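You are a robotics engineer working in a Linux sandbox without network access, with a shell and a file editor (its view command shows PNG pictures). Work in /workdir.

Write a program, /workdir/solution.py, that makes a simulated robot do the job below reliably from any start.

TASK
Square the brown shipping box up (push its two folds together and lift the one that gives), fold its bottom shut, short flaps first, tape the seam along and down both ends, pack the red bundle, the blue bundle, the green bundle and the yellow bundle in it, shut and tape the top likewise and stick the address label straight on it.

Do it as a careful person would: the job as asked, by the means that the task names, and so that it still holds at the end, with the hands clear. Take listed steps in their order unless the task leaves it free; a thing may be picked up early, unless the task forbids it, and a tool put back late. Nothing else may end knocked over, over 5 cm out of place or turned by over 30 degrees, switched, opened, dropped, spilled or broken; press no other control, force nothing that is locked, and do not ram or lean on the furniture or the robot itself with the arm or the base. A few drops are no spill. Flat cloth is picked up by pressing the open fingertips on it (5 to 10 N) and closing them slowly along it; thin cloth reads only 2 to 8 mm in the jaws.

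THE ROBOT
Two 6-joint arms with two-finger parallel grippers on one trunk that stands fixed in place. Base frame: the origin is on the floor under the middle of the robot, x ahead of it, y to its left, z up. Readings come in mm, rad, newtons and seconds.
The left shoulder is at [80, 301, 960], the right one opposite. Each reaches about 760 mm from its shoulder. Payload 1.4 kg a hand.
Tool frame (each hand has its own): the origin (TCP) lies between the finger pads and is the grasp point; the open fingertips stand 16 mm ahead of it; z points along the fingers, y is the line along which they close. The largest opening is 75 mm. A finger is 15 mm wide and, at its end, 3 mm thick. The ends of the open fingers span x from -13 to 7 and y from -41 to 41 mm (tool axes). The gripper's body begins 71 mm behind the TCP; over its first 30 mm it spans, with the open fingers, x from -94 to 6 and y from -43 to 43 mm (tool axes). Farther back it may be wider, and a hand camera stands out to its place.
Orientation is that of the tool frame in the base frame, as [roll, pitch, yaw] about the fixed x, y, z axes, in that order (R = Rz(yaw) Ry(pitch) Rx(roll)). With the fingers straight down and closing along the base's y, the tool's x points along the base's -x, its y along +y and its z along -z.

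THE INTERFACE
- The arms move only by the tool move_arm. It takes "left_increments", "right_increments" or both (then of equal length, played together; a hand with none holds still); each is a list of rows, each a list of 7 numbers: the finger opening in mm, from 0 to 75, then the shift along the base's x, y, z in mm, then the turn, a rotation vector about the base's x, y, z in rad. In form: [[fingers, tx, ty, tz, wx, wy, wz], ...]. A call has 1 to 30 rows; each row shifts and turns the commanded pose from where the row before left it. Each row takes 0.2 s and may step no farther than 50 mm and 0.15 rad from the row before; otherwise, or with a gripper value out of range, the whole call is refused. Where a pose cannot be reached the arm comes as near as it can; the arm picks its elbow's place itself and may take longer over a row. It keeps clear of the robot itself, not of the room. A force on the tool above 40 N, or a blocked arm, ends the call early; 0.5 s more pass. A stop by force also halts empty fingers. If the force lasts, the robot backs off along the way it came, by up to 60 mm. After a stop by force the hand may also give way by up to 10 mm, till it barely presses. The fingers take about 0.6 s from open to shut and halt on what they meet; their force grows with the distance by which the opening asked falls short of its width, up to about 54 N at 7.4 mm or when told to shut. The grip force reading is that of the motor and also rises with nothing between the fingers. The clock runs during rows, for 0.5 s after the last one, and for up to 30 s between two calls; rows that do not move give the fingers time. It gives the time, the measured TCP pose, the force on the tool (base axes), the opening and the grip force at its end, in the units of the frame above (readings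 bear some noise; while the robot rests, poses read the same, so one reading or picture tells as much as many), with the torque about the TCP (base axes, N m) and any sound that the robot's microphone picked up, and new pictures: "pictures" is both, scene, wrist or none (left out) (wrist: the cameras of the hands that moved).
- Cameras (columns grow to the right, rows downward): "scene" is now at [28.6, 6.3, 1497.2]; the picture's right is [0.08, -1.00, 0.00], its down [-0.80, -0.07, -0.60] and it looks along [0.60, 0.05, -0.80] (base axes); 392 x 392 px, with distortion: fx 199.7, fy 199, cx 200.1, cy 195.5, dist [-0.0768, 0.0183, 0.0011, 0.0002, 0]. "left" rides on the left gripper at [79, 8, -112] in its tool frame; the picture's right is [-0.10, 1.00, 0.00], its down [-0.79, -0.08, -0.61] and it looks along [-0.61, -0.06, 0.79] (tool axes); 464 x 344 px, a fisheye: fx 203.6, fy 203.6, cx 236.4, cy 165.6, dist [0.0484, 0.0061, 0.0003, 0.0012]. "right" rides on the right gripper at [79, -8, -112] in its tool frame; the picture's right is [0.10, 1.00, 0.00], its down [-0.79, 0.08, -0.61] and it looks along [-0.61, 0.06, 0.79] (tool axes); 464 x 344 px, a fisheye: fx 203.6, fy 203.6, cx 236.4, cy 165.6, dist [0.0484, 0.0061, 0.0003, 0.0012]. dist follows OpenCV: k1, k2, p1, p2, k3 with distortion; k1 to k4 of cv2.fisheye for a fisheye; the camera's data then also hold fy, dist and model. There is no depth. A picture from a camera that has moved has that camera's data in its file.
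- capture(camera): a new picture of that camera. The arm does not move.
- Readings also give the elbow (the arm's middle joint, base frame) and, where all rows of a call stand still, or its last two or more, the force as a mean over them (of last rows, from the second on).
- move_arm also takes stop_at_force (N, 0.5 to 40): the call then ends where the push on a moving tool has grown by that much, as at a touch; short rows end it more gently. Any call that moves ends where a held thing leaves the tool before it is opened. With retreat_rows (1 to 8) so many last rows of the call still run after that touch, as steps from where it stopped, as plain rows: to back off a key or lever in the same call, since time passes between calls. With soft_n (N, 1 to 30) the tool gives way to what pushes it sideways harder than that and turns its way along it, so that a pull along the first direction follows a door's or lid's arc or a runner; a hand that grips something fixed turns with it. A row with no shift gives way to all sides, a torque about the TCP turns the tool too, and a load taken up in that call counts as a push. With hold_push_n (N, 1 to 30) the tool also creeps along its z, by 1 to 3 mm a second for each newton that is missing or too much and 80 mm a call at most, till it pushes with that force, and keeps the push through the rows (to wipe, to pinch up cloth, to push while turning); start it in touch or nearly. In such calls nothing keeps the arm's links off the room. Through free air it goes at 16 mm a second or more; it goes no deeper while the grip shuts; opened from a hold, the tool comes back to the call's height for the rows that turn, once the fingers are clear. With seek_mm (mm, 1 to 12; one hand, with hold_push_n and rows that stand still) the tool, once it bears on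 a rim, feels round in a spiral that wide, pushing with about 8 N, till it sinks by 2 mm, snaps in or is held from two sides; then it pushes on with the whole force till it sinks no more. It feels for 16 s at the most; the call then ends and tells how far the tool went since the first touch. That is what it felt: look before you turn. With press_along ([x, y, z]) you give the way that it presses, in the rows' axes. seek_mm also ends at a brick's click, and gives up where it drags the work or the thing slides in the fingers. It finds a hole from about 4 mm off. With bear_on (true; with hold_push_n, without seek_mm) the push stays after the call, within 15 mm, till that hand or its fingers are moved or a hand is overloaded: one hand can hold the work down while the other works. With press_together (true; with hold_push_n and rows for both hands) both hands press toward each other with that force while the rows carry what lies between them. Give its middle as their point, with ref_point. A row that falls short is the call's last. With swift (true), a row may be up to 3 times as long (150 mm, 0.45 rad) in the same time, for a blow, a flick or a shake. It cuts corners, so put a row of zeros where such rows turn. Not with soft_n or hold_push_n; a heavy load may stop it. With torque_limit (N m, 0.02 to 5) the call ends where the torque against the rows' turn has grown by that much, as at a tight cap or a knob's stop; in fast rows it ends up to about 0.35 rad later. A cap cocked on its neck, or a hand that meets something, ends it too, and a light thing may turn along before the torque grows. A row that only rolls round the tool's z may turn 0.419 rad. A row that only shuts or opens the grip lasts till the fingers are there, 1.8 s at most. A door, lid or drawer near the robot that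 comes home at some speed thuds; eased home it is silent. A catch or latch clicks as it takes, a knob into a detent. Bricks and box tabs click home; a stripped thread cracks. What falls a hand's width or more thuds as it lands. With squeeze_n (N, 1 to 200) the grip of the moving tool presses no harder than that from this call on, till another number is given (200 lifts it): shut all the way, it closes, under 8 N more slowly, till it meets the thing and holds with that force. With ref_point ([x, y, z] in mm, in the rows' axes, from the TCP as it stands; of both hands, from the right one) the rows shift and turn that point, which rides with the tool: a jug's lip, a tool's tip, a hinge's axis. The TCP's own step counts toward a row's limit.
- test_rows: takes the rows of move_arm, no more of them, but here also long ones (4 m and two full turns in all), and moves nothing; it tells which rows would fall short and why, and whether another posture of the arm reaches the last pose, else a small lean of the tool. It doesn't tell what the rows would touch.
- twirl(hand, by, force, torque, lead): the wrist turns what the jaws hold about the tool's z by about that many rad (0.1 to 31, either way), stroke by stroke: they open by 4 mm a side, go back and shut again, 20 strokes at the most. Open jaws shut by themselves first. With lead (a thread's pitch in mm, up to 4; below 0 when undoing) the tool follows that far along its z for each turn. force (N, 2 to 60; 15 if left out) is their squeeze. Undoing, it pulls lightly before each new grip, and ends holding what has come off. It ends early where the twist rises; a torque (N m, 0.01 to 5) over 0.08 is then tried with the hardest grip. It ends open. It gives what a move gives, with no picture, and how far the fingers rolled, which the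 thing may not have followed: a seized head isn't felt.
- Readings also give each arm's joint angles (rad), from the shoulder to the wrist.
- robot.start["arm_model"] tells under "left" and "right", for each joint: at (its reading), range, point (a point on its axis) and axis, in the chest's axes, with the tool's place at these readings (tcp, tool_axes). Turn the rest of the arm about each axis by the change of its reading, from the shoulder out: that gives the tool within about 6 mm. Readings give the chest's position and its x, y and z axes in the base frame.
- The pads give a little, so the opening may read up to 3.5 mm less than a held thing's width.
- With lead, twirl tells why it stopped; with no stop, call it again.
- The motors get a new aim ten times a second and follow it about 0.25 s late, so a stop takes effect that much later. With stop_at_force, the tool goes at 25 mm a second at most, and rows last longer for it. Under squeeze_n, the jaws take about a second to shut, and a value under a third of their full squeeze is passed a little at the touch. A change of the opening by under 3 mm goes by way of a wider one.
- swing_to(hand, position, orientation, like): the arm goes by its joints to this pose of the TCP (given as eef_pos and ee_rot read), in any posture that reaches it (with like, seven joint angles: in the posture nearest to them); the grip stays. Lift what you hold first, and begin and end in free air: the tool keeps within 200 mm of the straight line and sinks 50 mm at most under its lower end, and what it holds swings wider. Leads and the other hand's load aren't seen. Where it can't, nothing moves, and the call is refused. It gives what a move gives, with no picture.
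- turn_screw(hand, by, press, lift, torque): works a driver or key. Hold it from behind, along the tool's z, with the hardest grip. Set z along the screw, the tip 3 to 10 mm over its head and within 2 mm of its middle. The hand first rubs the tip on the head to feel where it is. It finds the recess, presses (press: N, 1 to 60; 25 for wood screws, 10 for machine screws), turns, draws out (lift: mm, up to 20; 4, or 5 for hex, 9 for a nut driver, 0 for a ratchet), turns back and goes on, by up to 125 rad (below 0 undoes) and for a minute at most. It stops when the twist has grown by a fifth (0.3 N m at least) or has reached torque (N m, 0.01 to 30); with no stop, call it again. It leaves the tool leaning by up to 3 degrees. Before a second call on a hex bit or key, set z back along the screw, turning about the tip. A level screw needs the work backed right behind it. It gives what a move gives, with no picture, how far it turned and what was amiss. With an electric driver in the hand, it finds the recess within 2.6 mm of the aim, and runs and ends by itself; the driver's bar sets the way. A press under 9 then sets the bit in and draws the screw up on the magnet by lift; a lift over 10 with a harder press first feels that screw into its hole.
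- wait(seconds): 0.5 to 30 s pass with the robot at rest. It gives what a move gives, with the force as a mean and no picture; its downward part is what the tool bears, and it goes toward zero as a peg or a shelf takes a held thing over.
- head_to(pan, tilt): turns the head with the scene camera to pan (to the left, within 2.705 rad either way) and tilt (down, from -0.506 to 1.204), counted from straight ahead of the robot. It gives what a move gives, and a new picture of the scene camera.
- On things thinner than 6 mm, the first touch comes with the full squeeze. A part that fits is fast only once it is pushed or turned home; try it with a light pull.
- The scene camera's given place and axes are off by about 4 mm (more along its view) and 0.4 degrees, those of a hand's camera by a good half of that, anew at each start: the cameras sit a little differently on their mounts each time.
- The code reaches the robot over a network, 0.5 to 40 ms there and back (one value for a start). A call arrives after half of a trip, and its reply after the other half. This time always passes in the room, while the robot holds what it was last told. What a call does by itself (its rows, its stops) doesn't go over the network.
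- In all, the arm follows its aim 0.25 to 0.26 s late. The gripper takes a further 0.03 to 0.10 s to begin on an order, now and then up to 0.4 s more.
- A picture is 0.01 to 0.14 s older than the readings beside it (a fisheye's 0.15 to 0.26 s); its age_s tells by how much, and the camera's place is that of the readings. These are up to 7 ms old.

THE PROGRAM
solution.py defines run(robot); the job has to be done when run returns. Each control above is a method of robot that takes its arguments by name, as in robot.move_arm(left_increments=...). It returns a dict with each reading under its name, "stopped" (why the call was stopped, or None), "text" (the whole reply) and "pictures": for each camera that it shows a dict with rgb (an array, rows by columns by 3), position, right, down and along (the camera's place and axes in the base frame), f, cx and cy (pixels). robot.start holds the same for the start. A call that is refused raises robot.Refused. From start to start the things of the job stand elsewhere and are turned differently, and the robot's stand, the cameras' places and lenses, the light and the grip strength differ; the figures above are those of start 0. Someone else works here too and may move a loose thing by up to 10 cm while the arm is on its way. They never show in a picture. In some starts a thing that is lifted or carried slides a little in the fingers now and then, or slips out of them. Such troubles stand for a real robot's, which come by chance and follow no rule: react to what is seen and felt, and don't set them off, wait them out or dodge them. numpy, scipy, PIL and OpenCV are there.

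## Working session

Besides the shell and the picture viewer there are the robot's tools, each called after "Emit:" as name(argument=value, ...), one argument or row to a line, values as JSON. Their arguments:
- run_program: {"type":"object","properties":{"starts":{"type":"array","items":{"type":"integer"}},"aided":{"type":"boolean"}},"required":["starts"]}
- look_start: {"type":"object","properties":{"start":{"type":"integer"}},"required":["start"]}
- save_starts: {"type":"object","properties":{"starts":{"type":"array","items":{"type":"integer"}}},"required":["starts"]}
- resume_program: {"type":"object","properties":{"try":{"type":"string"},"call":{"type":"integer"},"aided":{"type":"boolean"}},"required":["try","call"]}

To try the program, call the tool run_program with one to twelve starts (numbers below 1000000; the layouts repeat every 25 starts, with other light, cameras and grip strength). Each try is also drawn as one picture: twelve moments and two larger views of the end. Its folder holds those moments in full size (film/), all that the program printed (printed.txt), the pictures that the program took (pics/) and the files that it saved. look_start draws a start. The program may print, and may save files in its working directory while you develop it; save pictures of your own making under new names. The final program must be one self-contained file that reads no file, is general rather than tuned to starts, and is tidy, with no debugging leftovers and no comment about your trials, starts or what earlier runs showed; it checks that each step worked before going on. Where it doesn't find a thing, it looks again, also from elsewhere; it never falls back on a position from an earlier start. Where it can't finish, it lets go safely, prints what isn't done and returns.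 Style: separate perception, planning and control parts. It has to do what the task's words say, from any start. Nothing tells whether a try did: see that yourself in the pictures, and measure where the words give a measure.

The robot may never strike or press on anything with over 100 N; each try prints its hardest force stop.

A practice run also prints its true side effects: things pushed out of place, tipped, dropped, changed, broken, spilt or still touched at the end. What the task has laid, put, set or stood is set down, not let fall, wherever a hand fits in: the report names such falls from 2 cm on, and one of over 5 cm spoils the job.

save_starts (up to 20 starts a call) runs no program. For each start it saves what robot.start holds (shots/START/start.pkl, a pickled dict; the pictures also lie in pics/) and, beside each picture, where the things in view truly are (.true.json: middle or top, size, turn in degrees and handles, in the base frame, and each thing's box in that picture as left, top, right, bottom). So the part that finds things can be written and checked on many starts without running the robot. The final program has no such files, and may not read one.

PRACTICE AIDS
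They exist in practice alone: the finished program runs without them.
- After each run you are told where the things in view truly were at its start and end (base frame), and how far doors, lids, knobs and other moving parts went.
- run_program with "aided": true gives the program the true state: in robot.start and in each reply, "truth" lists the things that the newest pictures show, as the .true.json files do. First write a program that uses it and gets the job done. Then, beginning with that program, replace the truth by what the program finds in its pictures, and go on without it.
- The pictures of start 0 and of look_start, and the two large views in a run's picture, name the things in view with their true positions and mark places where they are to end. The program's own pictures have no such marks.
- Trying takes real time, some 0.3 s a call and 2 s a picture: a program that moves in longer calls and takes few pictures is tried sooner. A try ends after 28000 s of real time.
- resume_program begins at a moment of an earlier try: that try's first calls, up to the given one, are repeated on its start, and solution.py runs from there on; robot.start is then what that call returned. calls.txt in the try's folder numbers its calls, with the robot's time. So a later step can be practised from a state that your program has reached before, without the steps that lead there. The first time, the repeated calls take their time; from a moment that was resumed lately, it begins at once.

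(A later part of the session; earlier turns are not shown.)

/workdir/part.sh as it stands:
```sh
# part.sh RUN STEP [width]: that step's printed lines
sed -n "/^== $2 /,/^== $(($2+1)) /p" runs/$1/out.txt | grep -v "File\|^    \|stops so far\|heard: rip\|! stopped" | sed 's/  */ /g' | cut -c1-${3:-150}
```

```bash
cd /workdir && cat src/g0_handling.py; cat src/f_control.py
```

```text
# ============================================================================
# Control: looking, grasping and recovering
# ============================================================================
class Handler:
    """What all steps of the job share."""
    GRIPPED = {"gun": (22, (110, 10, 0), 4.0), **{c: (44, (0, 0, 0), 0.8) for c in BUNDLES}}   # width, middle, weight

    def __init__(self, robot):
        self.scene = Scene()
        self.rig, self.eyes = Rig(robot, self.scene), Eyes(self.scene)
        self.arms = self.left, self.right = self.rig.left, self.rig.right
        self.plan = Planner(self.left, self.right, self.scene)

    def attempt(self, step, *args, tries=4):
        """Do a step; if it goes wrong, let go and begin it anew from what is seen."""
        for remaining in reversed(range(tries)):
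            try:
                return step(*args)
            except Trouble as trouble:
                if not remaining or isinstance(trouble, Spoilt):
                    raise
                print(f"Trying again: {trouble}.")
                self.let_go()

    def let_go(self):
        """Stop pushing, back off, and set down whatever is still held."""
        rig = self.rig
        for arm in self.arms:
            if arm.thing and arm.width < self.GRIPPED[arm.thing][0] / 2:
                arm.carry(None)
            arm.grip = arm.grip if arm.thing else max(arm.grip, min(arm.width + 14, OPEN))
        with suppress(Trouble):
            rig.press({arm: EASE for arm in self.arms}, rest=3)
        with suppress(Trouble):
            rig.move({arm: self.plan.way_out(arm) for arm in self.arms}, step=15)
        for arm in 3 * self.arms:
            if arm.thing:
                with suppress(Trouble):
                    self.set_aside(arm)
        with suppress(Trouble):
            self.park(*(arm for arm in self.arms if not arm.thing))

    def park(self, *arms):
        self.rig.travel({arm: self.plan.parked(arm) for arm in arms})

    def views(self, *arms, show_held=False):
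        return [self.rig.view(camera, show_held) for camera in ("scene", *(arm.name for arm in arms))]

    def locate(self, name, *arms):
        """Find a thing with the scene camera and these arms' cameras. If need be, look from elsewhere, and tell so."""
        rig = self.rig
        if name == "box":       # the hands' cameras are too close to it to be of much use
            sighting = self.eyes.find(name, self.views())
            if sighting and sighting.shown > 0.4:
                return True
        if self.eyes.find(name, self.views(*arms)):
            return True
        self.park(*(arm for arm in self.arms if arm.idle))
        (arm, lookouts), found = self.plan.lookouts(name), self.eyes.find(name, self.views())
        for lookout in lookouts if arm.idle else ():
            with suppress(NoRoom):
                if not found:
                    rig.travel({arm: lookout})
                    found = self.eyes.find(name, self.views(arm))
                    self.park(arm)
        for pan in (0.45 * arm.side, -0.45 * arm.side):
            if not found:
                rig.turn_head(pan)
                found = self.eyes.find(name, self.views())
                rig.turn_head(0.0)
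        if not found:
            raise Trouble(f"the {NAMES[name]} isn't to be seen")
        return False

    def approach(self, name, planning, *args):
        """Bring the hands close to a thing, and look again from there: it may have been moved meanwhile."""
        self.locate(name)
        for _ in range(4):
            plan, before = planning(*args), self.scene.frame(name)
            self.hover(plan, before)
            if self.locate(name, *plan.arms) and np.less(gap(before, self.scene.frame(name)), (18, 0.12)).all():
                plan = planning(*args)
                if np.greater([gap(t.arm.goal, t.at(self.scene.frame(name), 1)) for t in plan.touches], (45, 0.3)).any():
                    self.hover(plan, self.scene.frame(name))
                self.reach(plan, self.scene.frame(name), 1)
                self.rig.settle(*plan.arms)
                return plan
        raise Trouble(f"the {NAMES[name]} doesn't stay where it was seen")

    def hover(self, plan, frame):
        goals = {arm: self.plan.parked(arm) for arm in self.arms if arm.idle}
        for touch in plan.touches:
            goals[touch.arm], touch.arm.grip = touch.at(frame, 1), touch.width
        self.rig.travel(goals)

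    def reach(self, plan, frame, off=0.0, step=15, **options):
        for touch in plan.touches:
            touch.arm.grip = touch.width
        self.rig.move({t.arm: t.at(frame, off) for t in plan.touches}, step, **options)

    def follow(self, plan, step=15):
        self.rig.move({t.arm: [t.at(frame) for frame in plan.way] for t in plan.touches}, step, rest=2)

    def pick(self, name, planning, *args):
        plan = self.approach(name, planning, *args)
        (touch,), (arm,), frame = plan.touches, plan.arms, self.scene.frame(name)
        self.reach(plan, frame, rest=1)
        self.rig.settle(arm, within=3)
        self.rig.jaws({arm: SHUT}, rows=5)
        width, middle, weight = self.GRIPPED[name]
        if not width * 0.7 < arm.width < width + 6:
            raise Trouble(f"the jaws shut to {arm.width:.0f} mm on the {NAMES[name]}")
        del self.scene.places[name]
        arm.carry(name, touch.local, (middle, weight))
        self.rig.move({arm: [shifted(touch.at(frame), EZ * 20), touch.at(frame, 1)]}, 15)
        return plan

    def check_grasp(self, arm):
        grasp = self.eyes.grasp(arm, self.views(arm, show_held=True))
        far, turn = gap(grasp, arm.grasp)
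        arm.carry(arm.thing, grasp, self.GRIPPED[arm.thing][1:])
        if far > 30 or turn > 0.25:
            raise Trouble(f"the {NAMES[arm.thing]} has slid in the jaws")

    def put(self, arm, place):
        name = arm.thing
        touch = Touch(arm, arm.grasp, arm.width + 16)
        self.rig.travel({arm: touch.at(place, 1)})
        self.rig.settle(arm)
        self.rig.move({arm: [shifted(touch.at(place), EZ * 20), shifted(touch.at(place), -EZ)]}, 12, rest=1)
        self.release(arm, touch.width)
        self.scene.put(name, place)
        self.rig.move({arm: touch.at(place, 1)}, 20)

    def release(self, arm, width):
        arm.carry(None)
        self.rig.press({arm: EASE})
        self.rig.jaws({arm: width})

    def set_aside(self, arm):
        grasp = [(0, Touch(arm, arm.grasp, arm.width + 16))]
        places = self.plan.free_places(arm.thing, self.plan.work_zone())
        places += [(place, cost + 40) for place, cost in self.plan.free_places(arm.thing, [])]
        self.put(arm, self.plan.move(arm.thing, places, grasp).way[0])

    def shift(self, name, zone, for_use=False):
        """Take a bundle or the gun out of the zone, or at least nearer."""
        try:
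            plan = self.pick(name, lambda: self.plan.move(name, self.plan.free_places(name, zone, for_use)))
        except NoRoom:
            if name == "gun" or self.plan.grasps(name):
                raise
            self.drag(name, self.approach(name, self.plan.rake, name, zone), 5)
        else:
            self.put(plan.arms[0], plan.way[0])

    def clear(self, zone, names):
        """Make room: move these things out of the zone, as far as that can be done."""
        shifts = dict.fromkeys(names, 0)
        while True:
            self.park(*self.arms)
            view = self.views()
            blocking = [n for n in names if self.eyes.find(n, view) and self.plan.in_the_way(n, zone) and shifts[n] < 3]
            for name in sorted(blocking, key=shifts.get):
                with suppress(NoRoom):
                    self.shift(name, zone)
                    shifts[name] += 1
                    break
            else:
                return

    def drag(self, name, plan, newtons):
        """Press on a thing and slide it over the table."""
        frame = self.scene.frame(name)
        self.reach(plan, frame, step=12)
        for arm in plan.arms:
            arm.push_point = NAIL
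        self.rig.press({arm: -EZ * newtons for arm in plan.arms}, rest=2)
        ahead = {t.arm: (t.at(plan.way[-1]) - t.at(frame))[:3, 3] for t in plan.touches}
        self.rig.press({arm: newtons * (0.3 * way / max(np.linalg.norm(way), 20) - EZ) for arm, way in ahead.items()}, rest=0)
        self.follow(plan, 12)
        self.rig.press({arm: -EZ * newtons for arm in plan.arms})
        self.rig.press({arm: EASE for arm in plan.arms})
        self.scene.put(name, plan.way[-1])
        self.rig.move({t.arm: [shifted(t.arm.goal, EZ * 15), t.at(plan.way[-1], 1)] for t in plan.touches}, 15)


# ============================================================================
# Control
# ============================================================================
class Arm:
    """One arm: its calibrated kinematics, its readings and what it was last told."""
    FLEX = np.radians([0, 0.055, 0.02, 0.45, 0, 0])      # unsensed bending, rad per N m
    PLAY = np.radians([0, 0, 0, 0, 0.3, 0.45])           # play that a load takes up
    LAG = vec(5, 7, 10, 10, 11, 10) / 1000               # how far friction lets a joint trail,
    LOAD_LAG = vec(1.5, 1.5, 1.5, 6, 6, 6) / 1000        # and by how much more for each N m
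    DROOP = vec(0, 2, 5, 0, 0, 0) / 1000
    STIFFNESS = vec(80, 80, 80, 10, 10, 10)              # N m per rad

    def __init__(self, name, model, reply):
        self.name = name
        self.side = 1 if name == "left" else -1
        self.chain = Chain(model, np.array(reply["chest position"]))
        self.offsets, self.shift, self.mount = np.zeros(6), np.zeros(3), np.eye(4)
        self.carry(None)
        self.push_point = TIP
        self.trim = np.zeros(6)
        self.read(reply)
        self.grip = min(self.width, OPEN)
        self.rebase()

    def read(self, reply):
        n = self.name
        self.q = np.array(reply[n + "_joint angles"])[Chain.USED]
        self.reported = pose(reply[n + "_eef_pos"], Rotation.from_euler("xyz", reply[n + "_ee_rot"]).as_matrix())
        self.force = np.array(reply.get(n + "_mean force", reply[n + "_ft_force"]))
        self.width = reply[n + "_grip_width"]

    def carry(self, thing, grasp=None, load=None):
        """Note what the hand holds: its name, the tool's pose in its frame, and its middle and weight."""
        self.thing, self.grasp = thing, grasp
        self.held = [part.at(inv(grasp)) for part in PARTS[thing]] if thing else []
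        self.load = load and (apply(inv(grasp), load[0]), load[1])

    @property
    def idle(self):
        return not (self.thing or self.push.any())

    @property
    def burdened(self):
        return bool(self.load) and self.load[1] > 2

    def rebase(self):
        """Take the arm's aim to be where it now stands."""
        self.aimed, self.trend = self.q.copy(), np.zeros(6)
        self.push = self.pushing = EASE     # force to exert, in base axes, and how far it has been built up
        self.told = self.chain.forward(self.q)[0]

    def torques(self, q, own=True):
        T, points, axes = self.chain.forward(q)
        weights = [((T @ (*self.load[0], 1))[..., :3], self.load[1], 6)] if self.load else []
        if own:
            weights += [((T @ (-40, 0, -110, 1))[..., :3], 8.8, 6), (points[..., 4, :], 3.9, 4),
                        (points[..., 3, :], 5.9, 3), (points[..., 2, :], 12.8, 2)]
        torque = np.zeros(np.shape(q))
        for place, newtons, joints in weights:
            lever = (place[..., None, :] - points) / 1000
            torque += newtons * (lever[..., 0] * axes[..., 1] - lever[..., 1] * axes[..., 0]) * (np.arange(6) < joints)
        return torque

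    def sag(self, q):
        torque = self.torques(q)
        return self.FLEX * torque + self.PLAY * np.tanh(torque / 0.1)

    def yielding(self, q, arrived):
        """How far beyond q the motors have to aim in order to get there, or to stay once friction helps."""
        T, points, axes = self.chain.forward(q)
        pushing = np.cross(axes, apply(T, self.push_point) - points) @ self.pushing / 1000
        bearing_up = pushing - self.torques(q, own=False)
        trend = -0.6 * np.tanh(bearing_up / 0.2) if arrived else self.trend
        friction = (self.LAG + self.LOAD_LAG * np.abs(pushing - self.torques(q))) * trend
        return self.trim - self.DROOP + friction + bearing_up / self.STIFFNESS

    def pose_at(self, q):
        return pose(self.shift) @ self.chain.forward(q + self.offsets + self.sag(q))[0]

    @property
    def pose(self):
        return self.pose_at(self.q)

    @property
    def goal(self):
        return self.pose_at(self.aimed)

    def solve(self, T, rough=False):
        """Joint readings that put the true tool at T; out of range if there are none."""
        q = self.chain.inverse(pose(-self.shift) @ T) - self.offsets
        return q if rough else q - self.sag(q)

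    def nearest(self, T):
        return np.clip(self.solve(T), self.chain.lo + 0.03, self.chain.hi - 0.03)

    def outline(self, track, width=None, held=None):
        """Middles and radii of balls that outline the arm, the hand and what it holds, for each posture."""
        T, points, axes = self.chain.forward(track + self.offsets + self.sag(track))
        local = np.vstack([hand_outline(round(self.width if width is None else width)),
                           *(p.filling() for p in (self.held if held is None else held))])
        middles = np.concatenate([limb_outline(points, axes, self.chain.sense), apply(T, local)], -2)
        return middles + self.shift, np.r_[LIMB_RADII, np.zeros(len(local))]

    def row(self, q, push=None, arrived=False):
        """The next row of a move, so that the joints come to rest at q."""
        if push is not None:
            self.push = push
        self.trend = np.clip(self.trend + (q - self.aimed) / 0.006, -1, 1)
        self.trim = self.trim * math.exp(-np.abs(q - self.aimed).max() / 0.5)
        self.aimed = q
        change = self.push - self.pushing
        self.pushing = self.pushing + change * min(1, 3.0 / max(np.linalg.norm(change), 0.1))
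        ahead = np.clip(q + self.yielding(q, arrived), self.chain.lo, self.chain.hi)
        T, before = self.chain.forward(ahead)[0], self.told
        far, turn = gap(before, T)
        self.told = T = blend(before, T, min(1, 49 / max(far, 1), 0.147 / max(turn, 0.01)))
        return [float(v) for v in (self.grip, *(T[:3, 3] - before[:3, 3]), *rotvec(T[:3, :3] @ before[:3, :3].T))]


class Rig:
    """Both arms and the cameras, in true (calibrated) coordinates."""

    def __init__(self, robot, scene):
        self.robot, self.scene = robot, scene
        self.arms = {h: Arm(h, robot.start["arm_model"][h], robot.start) for h in HANDS}
        self.left, self.right = self.arms["left"], self.arms["right"]
        self.head_mount = np.eye(4)
        self.reply, self.heard, self.adrift, self.rested = robot.start, "", set(), True

    def note(self, reply):
        self.heard += str(reply.get("heard") or "")
        if "left_eef_pos" in reply:
            self.reply = reply
            for arm in self.arms.values():
                arm.read(reply)
        return reply

    def adopt(self, calibration):
        self.head_mount = calibration.error(calibration.result("scene"))
        for name, arm in self.arms.items():
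            arm.offsets, arm.shift, mount = np.split(calibration.result(name), (6, 9))
            arm.mount = calibration.error(mount)

    def turn_head(self, pan):
        self.note(self.robot.head_to(pan=pan, tilt=0.99))
        self.wait(0.5)

    def view(self, camera, show_held=False):
        if camera != "scene" and not self.rested:       # its pictures come late, and would show the arm still swinging
            self.wait(0.5)
        view = View(self.note(self.robot.capture(camera=camera))["pictures"][camera], camera)
        if camera == "scene":
            view.pose = view.nominal @ self.head_mount
        else:
            arm = self.arms[camera]
            view.q, view.nominal = arm.q + arm.sag(arm.q), inv(arm.reported) @ view.pose
            view.pose = arm.pose @ view.nominal @ arm.mount
        for arm in self.arms.values():
            view.hide(*arm.outline(arm.q, held=() if show_held else None))
        return view

    def play(self, tracks, rest=0, **options):
        """Run tracks ({arm: [(joints, push), ...]}) together."""
        count = max(len(t) for t in tracks.values()) + rest
        for first in range(0, count, 28):
            part = {a: [t[min(i, len(t) - 1)] for i in range(first, min(first + 28, count))] for a, t in tracks.items()}
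            stopped, aims = self.send(part, **options)
            if stopped and "blocked;" in stopped and any(a.burdened for a in self.arms.values()):
                stopped, _ = self.send({arm: [end] * 6 for arm, end in aims.items()})   # its sag may pass for a block
            if stopped:
                raise Trouble(f"the robot stopped a move ({stopped})")

    def send(self, tracks, **options):
        """One call. Tells why it was stopped, if it was, and where the arms were to end."""
        rows = {arm: [arm.row(*stop) for stop in track] for arm, track in tracks.items()}
        if any(arm.burdened for arm in tracks):
            for arm in tracks:
                rows[arm] += [arm.row(arm.aimed), arm.row(arm.aimed, arrived=arm.burdened)]
        aims = {arm: (arm.aimed, arm.push) for arm in self.arms.values()}
        reply = self.note(self.robot.move_arm(**{a.name + "_increments": r for a, r in rows.items()}, **options))
        self.rested = False
        stopped = reply["stopped"] or ("out of reach" if "hand out of reach" in reply["text"] else None)
        if stopped:
            self.adrift = set(self.arms.values())
            for arm in self.adrift:
                if f"({arm.name} hand): the held thing left" in stopped:
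                    arm.carry(None)
                arm.rebase()
        return stopped, aims

    def anchor(self):
        """Rows count from the robot's commanded pose, which a stop leaves uncertain: set it outright."""
        for arm in sorted(self.adrift, key=lambda a: a.side):
            with suppress(self.robot.Refused):
                turn = Rotation.from_matrix(arm.told[:3, :3]).as_euler("xyz")
                reply = self.robot.swing_to(hand=arm.name, position=arm.told[:3, 3].tolist(), orientation=turn.tolist(),
                                            like=list(self.reply[arm.name + "_joint angles"]))
                if not self.note(reply)["stopped"]:
                    self.adrift.remove(arm)

    def move(self, paths, step=30.0, **options):
        """Straight lines through {arm: stop or stops}, by step mm a row. A stop is a pose or (pose, push)."""
        stops = {a: [(a.goal, a.push)] for a in paths}
        for arm, path in paths.items():
            for stop in path if isinstance(path, list) else [path]:
                stops[arm].append(stop if isinstance(stop, tuple) else (stop, stops[arm][-1][1]))
        tracks = {a: [] for a in paths}
        for k in range(1, max(len(p) for p in stops.values())):
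            legs = {a: (*p[min(k - 1, len(p) - 1)], *p[min(k, len(p) - 1)]) for a, p in stops.items()}
            far, turn, harder = np.max([(*gap(A, B), np.linalg.norm(b - a)) for A, a, B, b in legs.values()], axis=0)
            count = max(1, math.ceil(max(far / step, turn / min(0.12, step / 200), harder / 3)))
            for arm, (A, push_a, B, push_b) in legs.items():
                for s in np.arange(1, count + 1) / count:
                    q = arm.solve(blend(A, B, s))
                    if arm.chain.slack(q) < -0.1:
                        raise Trouble(f"the {arm.name} arm can't reach {B[:3, 3].round()}")
                    tracks[arm].append((np.clip(q, arm.chain.lo, arm.chain.hi), (1 - s) * push_a + s * push_b))
        self.play(tracks, **options)

    def withdraw(self, arm, *shifts):
        """Stop pushing, and go through places shifted from here, or as near to them as the joints allow."""
        way = [arm.pose_at(arm.nearest(shifted(arm.goal, shift))) for shift in shifts]
        self.move({arm: [(arm.goal, EASE), *way]}, 20)

    def travel(self, goals, without=()):
        """Go to tool poses ({arm: pose}) by a way that touches nothing."""
        self.anchor()
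        ends = {arm: arm.solve(T) for arm, T in goals.items() if np.greater(gap(arm.goal, T), (1, 0.01)).any()}
        for arm, q in ends.items():
            if arm.chain.slack(q) < -0.05:
                raise NoRoom(f"the {arm.name} arm can't reach {goals[arm][:3, 3].round()}")
        for stage in routes((self.left, self.right), ends, self.scene.blocks(*without)):
            self.play({arm: list(zip(track[1:])) for arm, track in stage.items()}, rest=1)

    def jaws(self, widths, rows=3, **options):
        for arm, width in widths.items():
            arm.grip = float(width)
        self.play({a: [(a.aimed,)] * rows for a in widths}, **options)

    def press(self, pushes, rest=1):
        """Change the pushes ({arm: force}) on the spot."""
        self.move({arm: (arm.goal, push) for arm, push in pushes.items()}, rest=rest)

    def wait(self, seconds):
        self.note(self.robot.wait(seconds=seconds))
        self.rested = True

    def settle(self, *arms, within=2.0, rounds=2):
        """In free air: take out what the arms still lie off their goals."""
        for _ in range(rounds):
            off = [a for a in arms if max(np.multiply(gap(a.pose, a.goal), (1, 120))) > within]
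            if not off:
                return
            for arm in off:
                arm.trim = arm.trim + 0.8 * (arm.aimed - arm.q)
            self.play({a: [(a.aimed,)] for a in off})
```

```bash
cd /workdir && for s in 1 4 11 12; do echo "#### $s"; sh part.sh 059_start$s 13 | cut -c1-220 | head -50; done; ls runs/059_start1 | head -30
```

```text
#### 1
== 13 sticking the label on [605] t=989
[606] see1 box [443 71] -25 moved0 tilt90
[607] see1 box [444 71] -25 moved1 tilt90
[609] see1 box [443 71] -25 moved0 err[-4 3 1] kb90 kt90 fb90 ft90 lb90 lt90 rt90 tilt90
[618] see1 feeder NOT FOUND 
[624] see2 feeder [ 510 -347] -16 moved2 err[-1 2 2] 
Trying again: the label is still on its feeder.
[637] see1 box [470 95] -19 moved0 tilt90
[638] see1 feeder NOT FOUND 
[639] see1 feeder NOT FOUND 
[643] see2 feeder NOT FOUND 
[648] see2 feeder NOT FOUND 
[652] see1 feeder NOT FOUND 
[657] see1 feeder NOT FOUND 
Trying again: the label feeder isn't to be seen.
 [661] ! left hand out of reach, approached as far as the arm can: row 5 (row 5: joint 4 at its end (1 is at the shoulder); short by 9.0 mm and 0.0 ra
[665] see1 box [470 95] -19 moved0 tilt90
[666] see1 feeder NOT FOUND 
[667] see1 feeder NOT FOUND 
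[671] see2 feeder NOT FOUND 
[676] see2 feeder NOT FOUND 
[680] see1 feeder NOT FOUND 
[685] see1 feeder NOT FOUND 
Traceback (most recent call last):
<run_path>.Trouble: the label feeder isn't to be seen
END call 687 real 1074 cpu 88
#### 4
== 13 sticking the label on [606] t=990
[607] see1 box [463 16] -26 moved2 tilt90
[612] see2 feeder [ 544 -398] -10 moved1 err[-4 1 0] 
Trying again: the label is still on its feeder.
[625] see1 box [463 17] -27 moved1 tilt90
[626] see1 feeder NOT FOUND 
[627] see1 feeder NOT FOUND 
[631] see2 feeder NOT FOUND 
[636] see2 feeder NOT FOUND 
[640] see1 feeder NOT FOUND 
[645] see1 feeder NOT FOUND 
Trying again: the label feeder isn't to be seen.
[651] see1 box [463 17] -27 moved0 tilt90
[652] see1 feeder NOT FOUND 
[653] see1 feeder NOT FOUND 
[657] see2 feeder NOT FOUND 
[662] see2 feeder NOT FOUND 
[666] see1 feeder NOT FOUND 
[671] see1 feeder NOT FOUND 
Traceback (most recent call last):
<run_path>.Trouble: the label feeder isn't to be seen
END call 673 real 1082 cpu 79
#### 11
== 13 sticking the label on [586] t=959
[587] see1 box [440 17] -27 moved1 tilt90
[588] see1 box [440 17] -27 moved0 tilt90
[590] see1 box [440 17] -27 moved0 err[-3 2 1] kb90 kt90 fb90 ft90 lb90 lt90 rb90 rt90 tilt90
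[599] see1 feeder NOT FOUND 
[605] see2 feeder [ 431 -517] 0 moved1 err[-4 3 0] 
[616] see1 box [434 90] 1 moved5 err[-4 2 1] kb90 kt90 ft90 lb90 lt90 lw88 rt90 tilt90
[633] see1 box [434 90] 0 moved0 tilt90
Traceback (most recent call last):
<run_path>.Spoilt: the label doesn't show straight on the lid
END call 634 real 1062 cpu 102
#### 12
== 13 sticking the label on [583] t=973
[584] see1 box [433 8] -26 moved1 tilt90
[585] see1 box [435 8] -26 moved1 tilt90
[587] see1 box [435 8] -27 moved0 err[ 2 -2 1] kb90 kt90 fb90 ft90 lb90 lt90 lw88 rb90 rt90 tilt90
[596] see1 feeder NOT FOUND 
[602] see2 feeder [ 555 -483] -6 moved3 err[ 2 -1 1] 
Trying again: the label is still on its feeder.
[616] see1 box [436 88] -0 moved7 tilt90
[621] see2 feeder [ 556 -482] -5 moved2 err[3 0 2] 
Trying again: the label is still on its feeder.
[635] see1 box [436 88] -0 moved0 tilt90
[640] see2 feeder [ 555 -482] -6 moved3 err[2 0 1] 
Traceback (most recent call last):
<run_path>.Trouble: the label is still on its feeder
END call 650 real 1080 cpu 95
calls.txt
film
film.png
log.pkl
out.txt
pics
printed.txt
solution.py
```

```bash
cd /workdir && cat src/c3_eyes.py; sed -n 1,189p src/b_things.py
```

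```text
# ============================================================================
# Perception: keeping the scene up to date
# ============================================================================
class Eyes:
    """Finds the things in views and notes them in the scene."""
    # where on the table a thing is sought: height of its frame, middle and half size of the region, turns
    REGIONS = {"box": ((260, 0, 0), (400, 520), range(-45, 46, 5)),
               "gun": ((300, -300, 29), (380, 420), range(0, 360, 10)),
               "feeder": ((250, -370, 75), (300, 270), range(-60, 61, 10)),
               **{colour: ((300, 230, 17), (340, 460), range(0, 360, 15)) for colour in BUNDLES}}
    SURE = {"box": 0.7, "gun": 0.45, "feeder": 0.72, **{colour: 0.42 for colour in BUNDLES}}

    def __init__(self, scene):
        self.scene, self.lit_card = scene, None

    def survey(self, view):
        """Find the furniture, in a view that the arms keep out of."""
        self.scene.places.update(table=find_table(view), leaflet=find_leaflet(view))

    def find(self, name, views):
        """Fit a thing where it is thought to be, else search for it. Gives the sighting, if there is one."""
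        scene = self.scene
        parts, others = scene.parts(name), scene.blocks(name, "table")
        middle, half, turns = self.REGIONS[name]
        around, expected = scene.places["table"] @ pose(middle), None
        if scene.knows(name):
            expected = Sighting(views, lambda: parts, scene.frame(name), others)
            if name == "box":
                around, half = scene.frame(name), (380, 380)

        def credible(sighting):
            hidden = expected and expected.shown < 0.6
            strayed = expected and gap(sighting.place, scene.frame(name))[0] > 130
            return sighting.shown > 0.5 and scene.on_table(sighting.place) and not (strayed and hidden)

        sightings = [expected] if expected else []
        confirmed = expected and expected.worth > self.SURE[name] + 0.12 and (
            name == "box" or expected.shown > 0.6 and gap(expected.place, scene.frame(name))[0] < 25)
        if not confirmed:
            guesses = [place for view in views for place in likely_places(view, parts, around, half, turns, others)]
            sightings += filter(credible, (Sighting(views, lambda: parts, guess, others) for guess in guesses))
        best = max(sightings, key=lambda s: s.worth * (0.5 + 0.5 * s.shown) + 0.08 * (s is expected), default=None)
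        if not best or best.worth < self.SURE[name]:
            return None
        scene.put(name, best.place)
        return best

    def brightness(self, view, box):
        """Of the box's top, against the table's."""
        height = max(part.corners()[:, 2].max() for part in box.parts)
        top = apply(box.foot, lattice(range(-60, 61, 10), range(-60, 61, 10), [height]))
        table = apply(self.scene.places["table"], lattice(range(30, 400, 20), range(-600, 600, 20), [0]))
        return np.divide(*(np.median(view.sample(points[None]).mean(-1)) for points in (top, table)))

    def turned(self, view, after, before):
        """Whether the box was turned. Its outlines are alike, but an open end looks dark, and a shut one taped."""
        def fit(box):
            sighting = Sighting([view], lambda: box.parts, box.foot, self.scene.blocks("box", "table"))
            box = box.changed(foot=sighting.place)
            lit = ramp(self.brightness(view, box) / self.lit_card, 0.98, 1.14)
            if box.upright and box.upper == box.SHUT:
                return sighting.worth + 0.2 * ramp(self.tape(view, box).mean(), 0.3, 0.8), box
            return sighting.worth + 0.06 * (1 - lit if box.upright else lit), box

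        worths, boxes = zip(*map(fit, (after, before)))
        best = int(worths[1] > worths[0] + 0.03)
        self.scene.box = boxes[best]
        return not best

    @staticmethod
    def grasp(arm, views):
        """The tool's pose in the frame of what it holds, which may have slid between the pads."""
        pads = pose(R=rx(90))
        parts = [part.at(inv(pads)) for part in arm.held]
        sighting = Sighting(views, lambda: parts, arm.pose @ pads)
        return arm.grasp @ pads @ inv(sighting.place) @ arm.pose if sighting.worth > 0.4 else arm.grasp

    def packed(self, name, views, place):
        """Whether a bundle shows in the box, near the place."""
        sighting = Sighting(views, lambda: PARTS[name], place)
        local = inv(self.scene.box.foot) @ sighting.place
        if sighting.worth > 0.25 and (np.abs(local[:2, 3]) < (100, 70)).all():
            self.scene.packed[name] = local
        return name in self.scene.packed

    @staticmethod
    def tape(view, box):
        """Where tape shows over the seam: at points from the lid's far end on, and last on the near wall."""
        seam = np.vstack([lattice(np.arange(110, -111, -10), [0], [0]), lattice([-box.LENGTH / 2], [0], (-14, -24, -34))])
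        points = apply(box.foot @ box.lid, seam[:, None] + np.outer((-6, 6, -65, -50, 50, 65), EY))
        red, green, _ = np.moveaxis(view.sample(points, view.balanced), -1, 0) + 1
        redder = (red / green)[:, :2].min(1) / np.median((red / green)[:, 2:], axis=1)
        return np.r_[redder[:-3] > 1.12, redder[-3:].mean() > 1.035]        # seen at a slant, it looks pale

    @staticmethod
    def label(views, guess):
        """The label's frame, if it shows near the guess."""
        sighting = Sighting(views, lambda: [LABEL], guess)
        return sighting.place if sighting.worth > 0.5 else None

    def shear(self, views, guesses):
        """Fit the box with the angle between its walls left open, from the best of some guessed boxes."""
        def fit(box):
            return Sighting(views, lambda a: box.changed(shear=a).parts, box.foot, others, [box.shear], [4])

        others = self.scene.blocks("box", "table")
        best = max(map(fit, guesses), key=lambda s: s.worth)
        self.scene.box = guesses[0].changed(foot=best.place, shear=best.unknowns[0])
        return self.scene.box.shear


# ============================================================================
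# Shapes of the things (mm)
# ============================================================================
TABLE = 740.0
BUNDLES = ("red", "blue", "green", "yellow")
NAMES = {"box": "box", "gun": "tape gun", "feeder": "label feeder", **{c: c + " bundle" for c in BUNDLES}}
HANDS = ("left", "right")
OPEN, SHUT = 75.0, 0.0              # of the jaws
EASE = np.zeros(3)                  # no push
DOWN = aim(-EZ, -EX)                # tool axes with the fingers straight down
TIP = vec(0, 0, 16)                 # between the fingertips, in the tool frame
NAIL = vec(6, 0, 16)                # the fingertips' edge on the camera side
KNUCKLE = vec(-13, 0, 16)           # and on the other side
RIGHT_NAIL = NAIL - EY * OPEN / 2
GRIPPING = 34                       # degrees; fingertips that lean farther than this on a surface slide over it
ROLLER = vec(235, -30, 0)           # in the tape gun's frame: origin in the handle, x toward the head


class Block:
    """A cuboid part of a thing."""
    UNIT = lattice((-1, 1), (-1, 1), (-1, 1))

    def __init__(self, place, size, colour=None):
        self.place = pose(place) if len(place) == 3 else place
        self.half, self.colour = np.asarray(size, float) / 2, colour

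    def at(self, frame):
        return type(self)(frame @ self.place, 2 * self.half, self.colour)

    def corners(self):
        return apply(self.place, self.UNIT * self.half)

    def filling(self, spacing=18):
        points = apply(self.place, lattice(*(np.linspace(-h, h, 2 + int(2 * h / spacing)) for h in self.half)))
        return np.vstack([self.corners(), points[self.distance(points) < 0.1]])

    def excess(self, local):
        return np.abs(local) - self.half

    def distance(self, points):
        d = self.excess(apply(inv(self.place), points))
        return np.sqrt((np.maximum(d, 0) ** 2).sum(-1)) + np.minimum(d.max(-1), 0)


class Drum(Block):
    """A round part, with its axis along z."""
    UNIT = np.array([(math.cos(a), math.sin(a), z) for a in np.arange(20) * np.pi / 10 for z in (-1, 1)])

    def excess(self, local):
        return np.stack([np.hypot(local[..., 0], local[..., 1]), np.abs(local[..., 2])], -1) - self.half[1:]


def bundle_parts(colour):
    return [Block((0, 0, 0), (135, 45, 34)), *(Block((0, y, 0), (38, 0, 34), colour) for y in (-22.5, 22.5)),
            Block((-9, 0, 17), (117, 43, 0), "white"), Drum((45, 0, 17), (44, 44, 0), "white"),
            Block((0, 0, 17), (38, 45, 0), colour), Block((-57, 0, 17), (7, 40, 0), colour)]


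LABEL = Block((0, 0, 0), (114, 76, 0), "white")
LEAFLET = Block(pose(R=ry(29)) @ pose((0, 0, 151.5)), (0, 422, 303))
PARTS = {
    "table": [Block((360, 0, -25), (720, 1300, 50))],
    "leaflet": [LEAFLET],
    "feeder": [Block((27, 0, -38), (118, 120, 74), "dark"), LABEL, Block((-45, 0, -38), (20, 72, 74))],
    "gun": [Block((135, -20, -27), (230, 25, 4)), Block((225, -15, 0), (25, 40, 54)), Drum(ROLLER, (24, 24, 54)),
            Drum((129, 27, 0), (110, 110, 48), "orange"), Drum((129, 27, 25), (76, 76, 2), "blue"),
            Block((0, 0, 0), (122, 22, 32), "blue")],
    **{colour: bundle_parts(colour) for colour in BUNDLES},
}
BODY = [Block((40, 0, 760), (250, 870, 200)), Drum((-45, 0, 1200), (70, 70, 700))]


class Carton:
    """The box, in the frame of its foot on the table. Its middle has x along the seam, z toward the upper flaps."""
    LENGTH, WIDTH, HEIGHT, FLAP, CARD = 248.0, 178.0, 102.0, 86.0, 4.0
    OPEN, AJAR, SHUT = (0, 0, 0, 0), (88, 88, 51, 51), (90, 90, 90, 90)   # flaps at +x, -x, +y, -y
    HINGES = [pose(R=rz(turn)) @ pose((out, 0, up))
              for turn, out, up in ((0, 122, 47), (180, 122, 47), (90, 87, 51), (-90, 87, 51))]
    LYING = ry(-90) @ rz(-90)       # on a long wall, with the z end toward the robot
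    FLAT = 2.0                      # the angle between the walls at a fold, before squaring

    def __init__(self, foot, stance=np.eye(3), shear=90.0, upper=OPEN, lower=OPEN):
        self.foot, self.stance, self.shear, self.upper, self.lower = foot, stance, shear, upper, lower
        panels = [p.at(pose(R=stance)) for p in self.panels()]
        height = -min(p.corners()[:, 2].min() for p in panels)
        self.parts = [p.at(pose(EZ * height)) for p in panels]
        self.middle = pose(EZ * height, stance)
        self.lid = self.middle @ pose(EZ * (self.HEIGHT + self.CARD) / 2)      # the middle of the shut upper face
        self.yaw, self.upright = bearing(foot[:3, 0]), abs(stance[2, 2]) > 0.9

    def changed(self, **changes):
        fields = {k: getattr(self, k) for k in ("foot", "stance", "shear", "upper", "lower")}
        return Carton(**{**fields, **changes})

    def bent(self, k, angle):
        return self.changed(upper=(*self.upper[:k], angle, *self.upper[k + 1:]))

    def panels(self):
        lean = rz(self.shear - 90)
        for k, hinge in enumerate(self.HINGES):
            out = hinge[:3, 0]
            inside = pose(120 * out, lean @ hinge[:3, :3]) if k < 2 else pose(lean @ out * 85, hinge[:3, :3])
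            wall, span = inside @ pose(EX * self.CARD / 2), (174 if k < 2 else 244)
            yield Block(wall, (self.CARD, span, 2 * hinge[2, 3]), "brown")
            for end, angle in ((np.eye(3), self.upper[k]), (rx(180), self.lower[k])):
                flap = wall @ pose(R=end) @ pose(EZ * hinge[2, 3], ry(-angle)) @ pose(EZ * self.FLAP / 2)
                yield Block(flap, (self.CARD, span - 8, self.FLAP), "brown")

    def raised(self, shear):
        """The lying box at another shear, with the wall that it lies on where it is."""
        slide = 85 * (math.cos(rad(self.shear)) - math.cos(rad(shear)))
        return self.changed(foot=self.foot @ pose(EY * slide), shear=shear)

    def settled(self):
        """The same box; if it stands on an end, described from the end that is up."""
        if not self.upright:
            return self
        foot = self.foot @ pose(R=rz(wrap(bearing(self.stance[:, 0]) + 45, 180) - 45))
        ends = (self.shear, self.upper, self.lower) if self.stance[2, 2] > 0 else (180 - self.shear, self.lower, self.upper)
        return Carton(foot, np.eye(3), *ends)

    def flap(self, k, angle):
        """The frame of upper flap k when folded in by angle: z from its hinge to its rim, x outward."""
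        return self.middle @ self.HINGES[k] @ pose(R=ry(-angle))


FLAT_BOX = Carton(pose(), Carton.LYING, Carton.FLAT)


class Scene:
    """Where the things were last seen or put."""

    def __init__(self):
        self.places = {"table": pose((200, 0, TABLE + 85))}     # till it is seen: the table with all that is on it
        self.box, self.packed = None, {}                        # packed things lie in the frame of the box's foot

    def knows(self, name):
        return self.box is not None if name == "box" else name in self.places or name in self.packed

    def frame(self, name):
        if name in self.packed:
            return self.box.foot @ self.packed[name]
        return self.box.foot if name == "box" else self.places[name]

    def parts(self, name):
        return (self.box or FLAT_BOX).parts if name == "box" else PARTS[name]

    def put(self, name, place):
        if name == "box":
            self.box = (self.box or FLAT_BOX).changed(foot=place)
        else:
            self.places[name] = place

    def on_table(self, place):
        return self.only("table")[0].distance(vec(*place[:2, 3], TABLE)) < 90

    def only(self, *names):
        return [p.at(self.frame(name)) for name in names if self.knows(name) for p in self.parts(name)]

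    def blocks(self, *without):
        return self.only(*(name for name in (*self.places, "box") if name not in without))


@lru_cache(64)
def hand_outline(width):
    """Points on the fingers, the gripper's body and the camera, in the tool frame."""
    parts = []
    for s in np.linspace(0, 1, 8):
        across = vec(width / 2, width / 2 + 3 + 27 * s)
        parts.append(lattice(np.linspace(-13 - 77 * s, 6, 2 + int(6 * s)), np.r_[across, -across], [16 - 71 * s]))
    parts.append(lattice(np.linspace(-94, 6, 7), np.linspace(-45, 45, 6), [-71, -101]))
    turn = np.linspace(0, 2 * np.pi, 10, endpoint=False)
    parts += [np.c_[34 * np.cos(turn) - 44, 34 * np.sin(turn), np.full(10, z)] for z in (-118, -135)]
    parts.append(lattice([73, 97], [-14, 0, 14], [-103, -127]))
    parts.append(lattice(np.arange(10, 70, 12), [-5, 5], [-118]))
    return np.vstack(parts)


LIMB_RADII = np.r_[np.full(6, 45.0), np.full(6, 38.0), 42, 42, 36]


def limb_outline(points, axes, sense):
    """Middles of balls that fill the upper arm (the first six), the forearm and the wrist."""
    s = np.linspace(0, 1, 6, endpoint=False)[:, None]
    shoulder, elbow, knuckle, wrist = (points[..., k:k + 1, :] for k in (1, 2, 3, 4))
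    motor = wrist - 45 * sense * axes[..., 4:5, :]
    return np.concatenate([shoulder + s * (elbow - shoulder), elbow + s * (knuckle - elbow), knuckle, wrist, motor], -2)
```

```bash
cd /workdir && cat show.py; ls runs/059_start4/pics | awk -F_ '$1>=606' | grep png | head -40; sed -n '/^ *60[6-9]\|^ *61[0-9]\|^ *62[0-6]/p' runs/059_start4/calls.txt | cut -c1-160
```

```text
# usage: show.py [run] [cols] [scale] [call numbers...]  -> tmp/a.png, montage of tagged pictures
exec(open('/workdir/dev.py').read())
a=sys.argv[1:]+['']*3; L=load(a[0] if a[0] not in('','-') else None); sel=[int(x) for x in a[3:] if x]; ims=[]
for r in L:
    if (r['n'] in sel) if sel else 'tag' in r:
        for c,p in r['pictures'].items():
            if c=='scene':
                v=View(p); u=v.project(vec(450,0,850)); k=p['f']*.58
                im=cv2.warpAffine(p['rgb'],np.float32([[k/232,0,u[0]-k],[0,k/232,u[1]-k*172/232]]),(464,344),flags=cv2.INTER_CUBIC|cv2.WARP_INVERSE_MAP)
            else: im=p['rgb'][::-1,::-1].copy()
            cv2.putText(im,f"{r['n']} {r.get('tag','')}",(4,14),0,.5,(255,255,0)); ims.append(im)
save('a',grid(ims,int(a[1] or 3)),float(a[2] or 1))
633_scene.png
634_scene.png
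635_scene.png
636_scene.png
637_scene.png
639_scene.png
641_right.png
650_scene.png
654_scene.png
655_scene.png
656_scene.png
658_scene.png
660_right.png
663_scene.png
665_right.png
667_scene.png
669_scene.png
670_scene.png
672_scene.png
674_scene.png
675_scene.png
680_scene.png
681_scene.png
682_scene.png
684_scene.png
686_right.png
689_scene.png
691_right.png
693_scene.png
695_scene.png
696_scene.png
698_scene.png
700_scene.png
701_scene.png
606 989.9 s capture
607 989.9 s capture
608 990.2 s capture
609 993.3 s move_arm
610 993.4 s capture
611 994.4 s wait
612 994.4 s capture
613 995.4 s move_arm
614 996.2 s move_arm
615 997.0 s move_arm
616 998.5 s move_arm
617 999.3 s move_arm
618 1001.0 s move_arm
619 1005.0 s move_arm
620 1009.8 s move_arm
621 1009.9 s capture
622 1011.5 s move_arm
623 1012.8 s move_arm
624 1018.2 s move_arm
625 1018.2 s capture
626 1018.5 s capture
```

```bash
cd /workdir && cat src/c1_match.py; sed -n 1,128p src/c0_view.py
```

```text
# ============================================================================
# Perception: finding things by their coloured outlines
# ============================================================================
def climb(merit, start, steps, rounds=5):
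    """Pattern search for the values with the highest merit."""
    best = np.array(start, float)
    top = merit(best)
    moves = np.diag(np.array(steps, float))
    moves = [*moves, *(a + s * b for i, a in enumerate(moves) for b in moves[:i] for s in (1, -1))]
    for scale in 0.5 ** np.arange(rounds):
        for _ in range(12):
            before = top
            for move, sign in product(moves, (1, -1)):
                trial = best + sign * scale * move
                value = merit(trial)
                if value > top:
                    best, top = trial, value
            if top == before:
                break
    return best


class Overlay:
    """Lays coloured parts over a patch and tells how well they fit."""

    def __init__(self, patch, parts):
        self.patch = patch
        self.colours = sorted({p.colour for p in parts if p.colour})
        self.evidence = [patch.evidence(c) for c in self.colours]

    def masks(self, parts, place):
        canvas = np.zeros_like(self.patch.clear)
        for part in parts:
            if part.colour:
                self.patch.paint(canvas, apply(place, part.corners()), 1 + self.colours.index(part.colour))
        return [canvas == 1 + k for k in range(len(self.colours))]

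    def merit(self, parts, place):
        return sum(e[m].sum() for e, m in zip(self.evidence, self.masks(parts, place)))

    def tally(self, parts, place):
        """Pixel counts: of the thing, of it in view, of the right colour there, and of that colour just around it."""
        masks = self.masks(parts, place)
        whole = np.any(masks, axis=0)
        size = 2 * int(0.07 * math.sqrt(whole.sum())) + 3
        around = (cv2.dilate(whole.astype(np.uint8), np.ones((size, size))) > 0) & ~whole
        return (whole.sum(), self.patch.clear[whole].sum(), sum((e[m] > 0).sum() for e, m in zip(self.evidence, masks)),
                sum((e[around] > 0).sum() for e, c in zip(self.evidence, self.colours) if c != "dark"))


class Sighting:
    """A thing fitted into views, starting from a guess. Shape gives its parts for any further unknowns."""

    def __init__(self, views, shape, guess, hidden_by=(), unknowns=(), steps=()):
        parts = shape(*unknowns)
        corners = np.vstack([p.corners() for p in parts if p.colour])
        middle, radius = (corners.max(0) + corners.min(0)) / 2, np.linalg.norm(np.ptp(corners, axis=0)) / 2
        centre, half = apply(guess, middle), 1.25 * radius + 40
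        overlays = [Overlay(Patch(v, pose(centre, aim(v.pose[:3, 3] - centre, EX + 0.01 * EY)), (half, half), half / 110,
                                  hidden_by), parts) for v in views]
        start, steps = vec(0, 0, 0, *unknowns), vec(8, 8, deg(8 / radius), *steps)

        def guessed(v):
            return shape(*v[3:]), guess @ pose(middle + (v[0], v[1], 0), rz(v[2])) @ pose(-middle)

        def merit(v):
            thing = guessed(v)
            return sum(o.merit(*thing) for o in overlays) - 3 * np.abs((v - start) / steps).sum()

        best = climb(merit, start, steps)
        parts, self.place = guessed(best)
        self.unknowns = best[3:]
        whole, clear, inside, spilt = np.array([o.tally(parts, self.place) for o in overlays], float).T
        self.shown = (clear / np.maximum(whole, 1)).max()
        self.worth = ramp(self.shown, 0.05, 0.35) * inside.sum() / max((clear + spilt).sum(), 1)     # 1 is perfect


def likely_places(view, parts, guess, half_size, turns, hidden_by=(), count=4):
    """The places, within half_size of a guess, at which the parts best cover their colours."""
    frame = pose(guess[:3, 3])
    overlay = Overlay(Patch(view, frame, half_size, 4.0, hidden_by), parts)
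    found = []
    for turn in turns:
        place = nudged(guess, 0, 0, turn)
        masks = overlay.masks(parts, place)
        x, y, w, h = cv2.boundingRect(np.any(masks, axis=0).astype(np.uint8))
        merit = sum(cv2.matchTemplate(e, m[y:y + h, x:x + w].astype(np.float32), cv2.TM_CCORR) / max(m.sum(), 1)
                    for e, m in zip(overlay.evidence, masks))
        _, top, _, (u, v) = cv2.minMaxLoc(merit)
        found.append((top, nudged(place, 4.0 * (u - x), 4.0 * (v - y), 0)))
    places = []
    for _, place in sorted(found, key=lambda f: -f[0]):
        if all(np.greater(gap(place, better), (70, 0.4)).any() for better in places):
            places.append(place)
    return places[:count]


def along(segments, count):
    """Points spread over segments, and the segments' directions there."""
    segments = np.asarray(segments, float)
    s = np.linspace(0.04, 0.96, count)[:, None]
    points = segments[:, :1] * (1 - s) + segments[:, 1:] * s
    return points.reshape(-1, 3), np.repeat([unit(b - a) for a, b in segments], count, axis=0)


def edge_pixels(view, points, directions, camera=None):
    """Where edge points show, and the picture's direction toward the edge's left (seen from above or the front)."""
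    pixels = view.project(points, camera)
    tangent = view.project(points + directions, camera) - pixels
    return pixels, tangent[..., ::-1] * (1, -1) / (np.linalg.norm(tangent, axis=-1, keepdims=True) + 1e-9)


def contrast(view, points, directions, blur):
    """By what share the picture is brighter on the left of each edge point than on its right."""
    shade = cv2.GaussianBlur(np.log(view.balanced.mean(-1) + 20), (0, 0), blur)
    pixels, left = edge_pixels(view, points, directions)
    a, b = pixels + 1.3 * blur * left, pixels - 1.3 * blur * left
    return (lookup(shade, a) - lookup(shade, b)) * lookup(view.clear, a) * lookup(view.clear, b)


LEAFLET_EDGES = along([LEAFLET.corners()[list(ends)] for ends in ((2, 0), (0, 1), (1, 3), (3, 2))], 16)


def find_leaflet(view):
    """The foot of the instruction card that leans behind the box."""
    points, directions = LEAFLET_EDGES
    feet = lattice(np.arange(540, 920, 5), np.arange(-300, 350, 5), [TABLE])
    turns = range(-20, 21, 2)
    merit = np.array([np.clip(contrast(view, points @ rz(t).T + feet[:, None], directions @ rz(t).T, 1.0), -0.15, 0.15)
                      .mean(1) for t in turns])
    turn, foot = np.unravel_index(merit.argmax(), merit.shape)
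    return pose(feet[foot], rz(turns[turn]))


def find_table(view):
    """The middle of the table's front edge: the farthest long line across, and between its two side edges."""
    def strength(segments, places):
        points, directions = along(segments, 50)
        rows = np.array([apply(T, points) for T in places]), np.array([directions @ T[:3, :3].T for T in places])
        return np.minimum(np.abs(contrast(view, *rows, 0.7)), 0.1).mean(1) / 0.1

    places = [pose((x, 0, TABLE), rz(turn)) for x in range(160, 420, 3) for turn in np.arange(-14, 14.1, 0.5)]
    front = strength([((0, -520, 0), (0, 520, 0))], places)
    farthest = max(T[0, 3] for T, s in zip(places, front) if s > 0.75 * front.max())
    edge = max(zip(places, front), key=lambda f: f[1] * (f[0][0, 3] > farthest - 7))[0]
    places = [edge @ pose(EY * y) for y in range(-220, 221, 4)]
    return places[strength([((20, y, 0), (700, y, 0)) for y in (-650, 650)], places).argmax()]


# ============================================================================
# Perception: pictures and colours
# ============================================================================
COLOURS = {"brown": (33, 0.03, 0.27), "orange": (30, 0.25, 0.5), "red": (3, 0.05, 0.55), "yellow": (53, 0.05, 0.45),
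           "green": (122, 0.03, 0.3), "blue": (-143, 0.03, 0.4)}    # hue; saturation from none to all of it


def ramp(value, none, full):
    return np.clip((value - none) / (full - none), 0, 1)


def lookup(image, pixels):
    return cv2.remap(image, pixels.astype(np.float32), None, cv2.INTER_LINEAR)


def chroma(rgb):
    """Hue and saturation, as a complex number."""
    r, g, b = np.moveaxis(rgb, -1, 0)
    return (2 * r - g - b + 1.732j * (g - b)) / (r + g + b + 12)


def likeness(rgb, colour, level=1.0):
    """How much (0 to 1) each pixel shows of a colour. Level is the brightness of the surroundings."""
    tint = chroma(rgb)
    if colour in COLOURS:
        hue, none, full = COLOURS[colour]
        tint = tint * np.exp(-1j * rad(hue))
        share = ramp(tint.real, none, full) * ramp(np.abs(tint.imag) - 0.15 * tint.real, 0.08, 0.03)
    else:
        limits = (1.05, 1.4) if colour == "white" else (0.95, 0.65)
        share = ramp(rgb.mean(-1) / level, *limits) * ramp(np.abs(tint), 0.3, 0.15)
    return share.astype(np.float32)


class View:
    """One picture with its lens and its camera's pose."""

    def __init__(self, picture, camera="scene"):
        self.camera, self.q = camera, None
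        self.rgb = np.asarray(picture["rgb"], np.uint8)
        U, _, Vt = np.linalg.svd(np.column_stack([picture[k] for k in ("right", "down", "along")]))
        self.pose = self.nominal = pose(picture["position"], U @ Vt)
        self.focal = vec(picture["f"], picture.get("fy", picture["f"]))
        self.centre = vec(picture["cx"], picture["cy"])
        self.fisheye = picture.get("model") == "fisheye"
        self.dist = np.r_[picture.get("dist", []), np.zeros(5)][:5]
        self.clear = np.zeros(self.rgb.shape[:2], np.uint8)     # where the robot doesn't hide the room
        cv2.circle(self.clear, tuple(self.centre.astype(int)), 228 if self.fisheye else 1000, 1, -1)

    def _bend(self, xy):
        k1, k2, p1, p2, k3 = self.dist
        x, y = xy[..., 0], xy[..., 1]
        r2 = np.minimum(x * x + y * y, 4.0)
        g = 1 + r2 * (k1 + r2 * (k2 + r2 * k3))
        return np.stack([x * g + 2 * p1 * x * y + p2 * (r2 + 2 * x * x),
                         y * g + p1 * (r2 + 2 * y * y) + 2 * p2 * x * y], -1)

    def _fish(self, a):
        k, a2 = self.dist, a * a
        return a * (1 + a2 * (k[0] + a2 * (k[1] + a2 * (k[2] + a2 * k[3]))))

    def project(self, points, camera=None):
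        c = apply(inv(self.pose if camera is None else camera), points)
        if self.fisheye:
            r = np.maximum(np.hypot(c[..., 0], c[..., 1]), 1e-9)
            xy = c[..., :2] * (self._fish(np.arctan2(r, c[..., 2])) / r)[..., None]
        else:
            xy = self._bend(c[..., :2] / np.maximum(c[..., 2:], 1.0))
        return xy * self.focal + self.centre

    def sample(self, points, image=None):
        """The picture's values at a grid of points in space."""
        return lookup(self.rgb if image is None else image, self.project(points))

    def hide(self, middles, radii, margin=9.0):
        """Blank out what balls in space cover."""
        local = apply(inv(self.pose), middles)
        far = np.linalg.norm(local, axis=1)
        seen = (far > radii + 50) & (local[:, 2] > 0.3 * far)
        sizes = (radii + margin) * self.focal[0] / (far if self.fisheye else np.maximum(local[:, 2], 1) * 0.85)
        for pixel, size in zip(self.project(middles[seen]).round().astype(int), sizes[seen]):
            cv2.circle(self.clear, tuple(pixel), int(size), 0, -1)
        self.clear = cv2.morphologyEx(self.clear, cv2.MORPH_OPEN, np.ones((7, 7)))

    @cached_property
    def balanced(self):
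        """The picture without its colour cast."""
        rgb = self.rgb.astype(np.float32)
        pixels = rgb[(rgb.max(-1) < 245) & (rgb.min(-1) > 55)][::7]
        tint = chroma(pixels)
        grey = np.abs(tint) <= np.percentile(np.abs(tint), 30)
        for _ in range(4):
            grey = np.abs(tint - tint[grey].mean()) <= max(0.06, np.percentile(np.abs(tint - tint[grey].mean()), 10))
        cast = pixels[grey].mean(0) * np.float32([0.98, 1.0, 1.025])
        return rgb * (cast.mean() / cast)


class Patch:
    """A view redrawn on the x-y plane of a frame."""

    def __init__(self, view, frame, half_size, pitch, hidden_by=()):
        self.frame, self.pitch = frame, pitch
        self.corner, self.eye = -np.array(half_size, float), apply(inv(frame), view.pose[:3, 3])
        x, y = np.meshgrid(*(np.arange(-h, h, pitch) for h in half_size))
        pixels = view.project(apply(frame, np.dstack([x, y, 0 * x])))
        self.rgb, self.clear = lookup(view.balanced, pixels), lookup(view.clear, pixels)
        for block in hidden_by:
            self.paint(self.clear, block.corners(), 0)
        self.level = np.median(self.rgb[self.clear > 0].mean(-1)) + 1 if self.clear.any() else 1.0

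    def paint(self, canvas, corners, value):
        """Draw the outline of a convex body, as far as it lies ahead of the camera."""
        rays = apply(inv(self.frame), corners) - self.eye
        depth = -rays[:, 2:] - 25
        if depth.min() < 0:
            ahead = depth[:, 0] > 0
            a, b, da, db = rays[ahead, None], rays[~ahead], depth[ahead, None], depth[~ahead]
            rays = np.vstack([rays[ahead], *(a + (b - a) * da / (da - db))])
        if len(rays):
            pixels = (self.eye[:2] - rays[:, :2] * self.eye[2] / rays[:, 2:] - self.corner) / self.pitch
            cv2.fillConvexPoly(canvas, cv2.convexHull(np.round(pixels * 16).astype(np.int32)), value, shift=4)

    def evidence(self, colour):
        """For (over 0) or against this colour; 0 where the view is hidden. White in shadow looks like the table."""
        against, favour = (-0.15, 0.4) if colour == "white" else (-1, 1)
        return (against + (favour - against) * likeness(self.rgb, colour, self.level)) * self.clear
```

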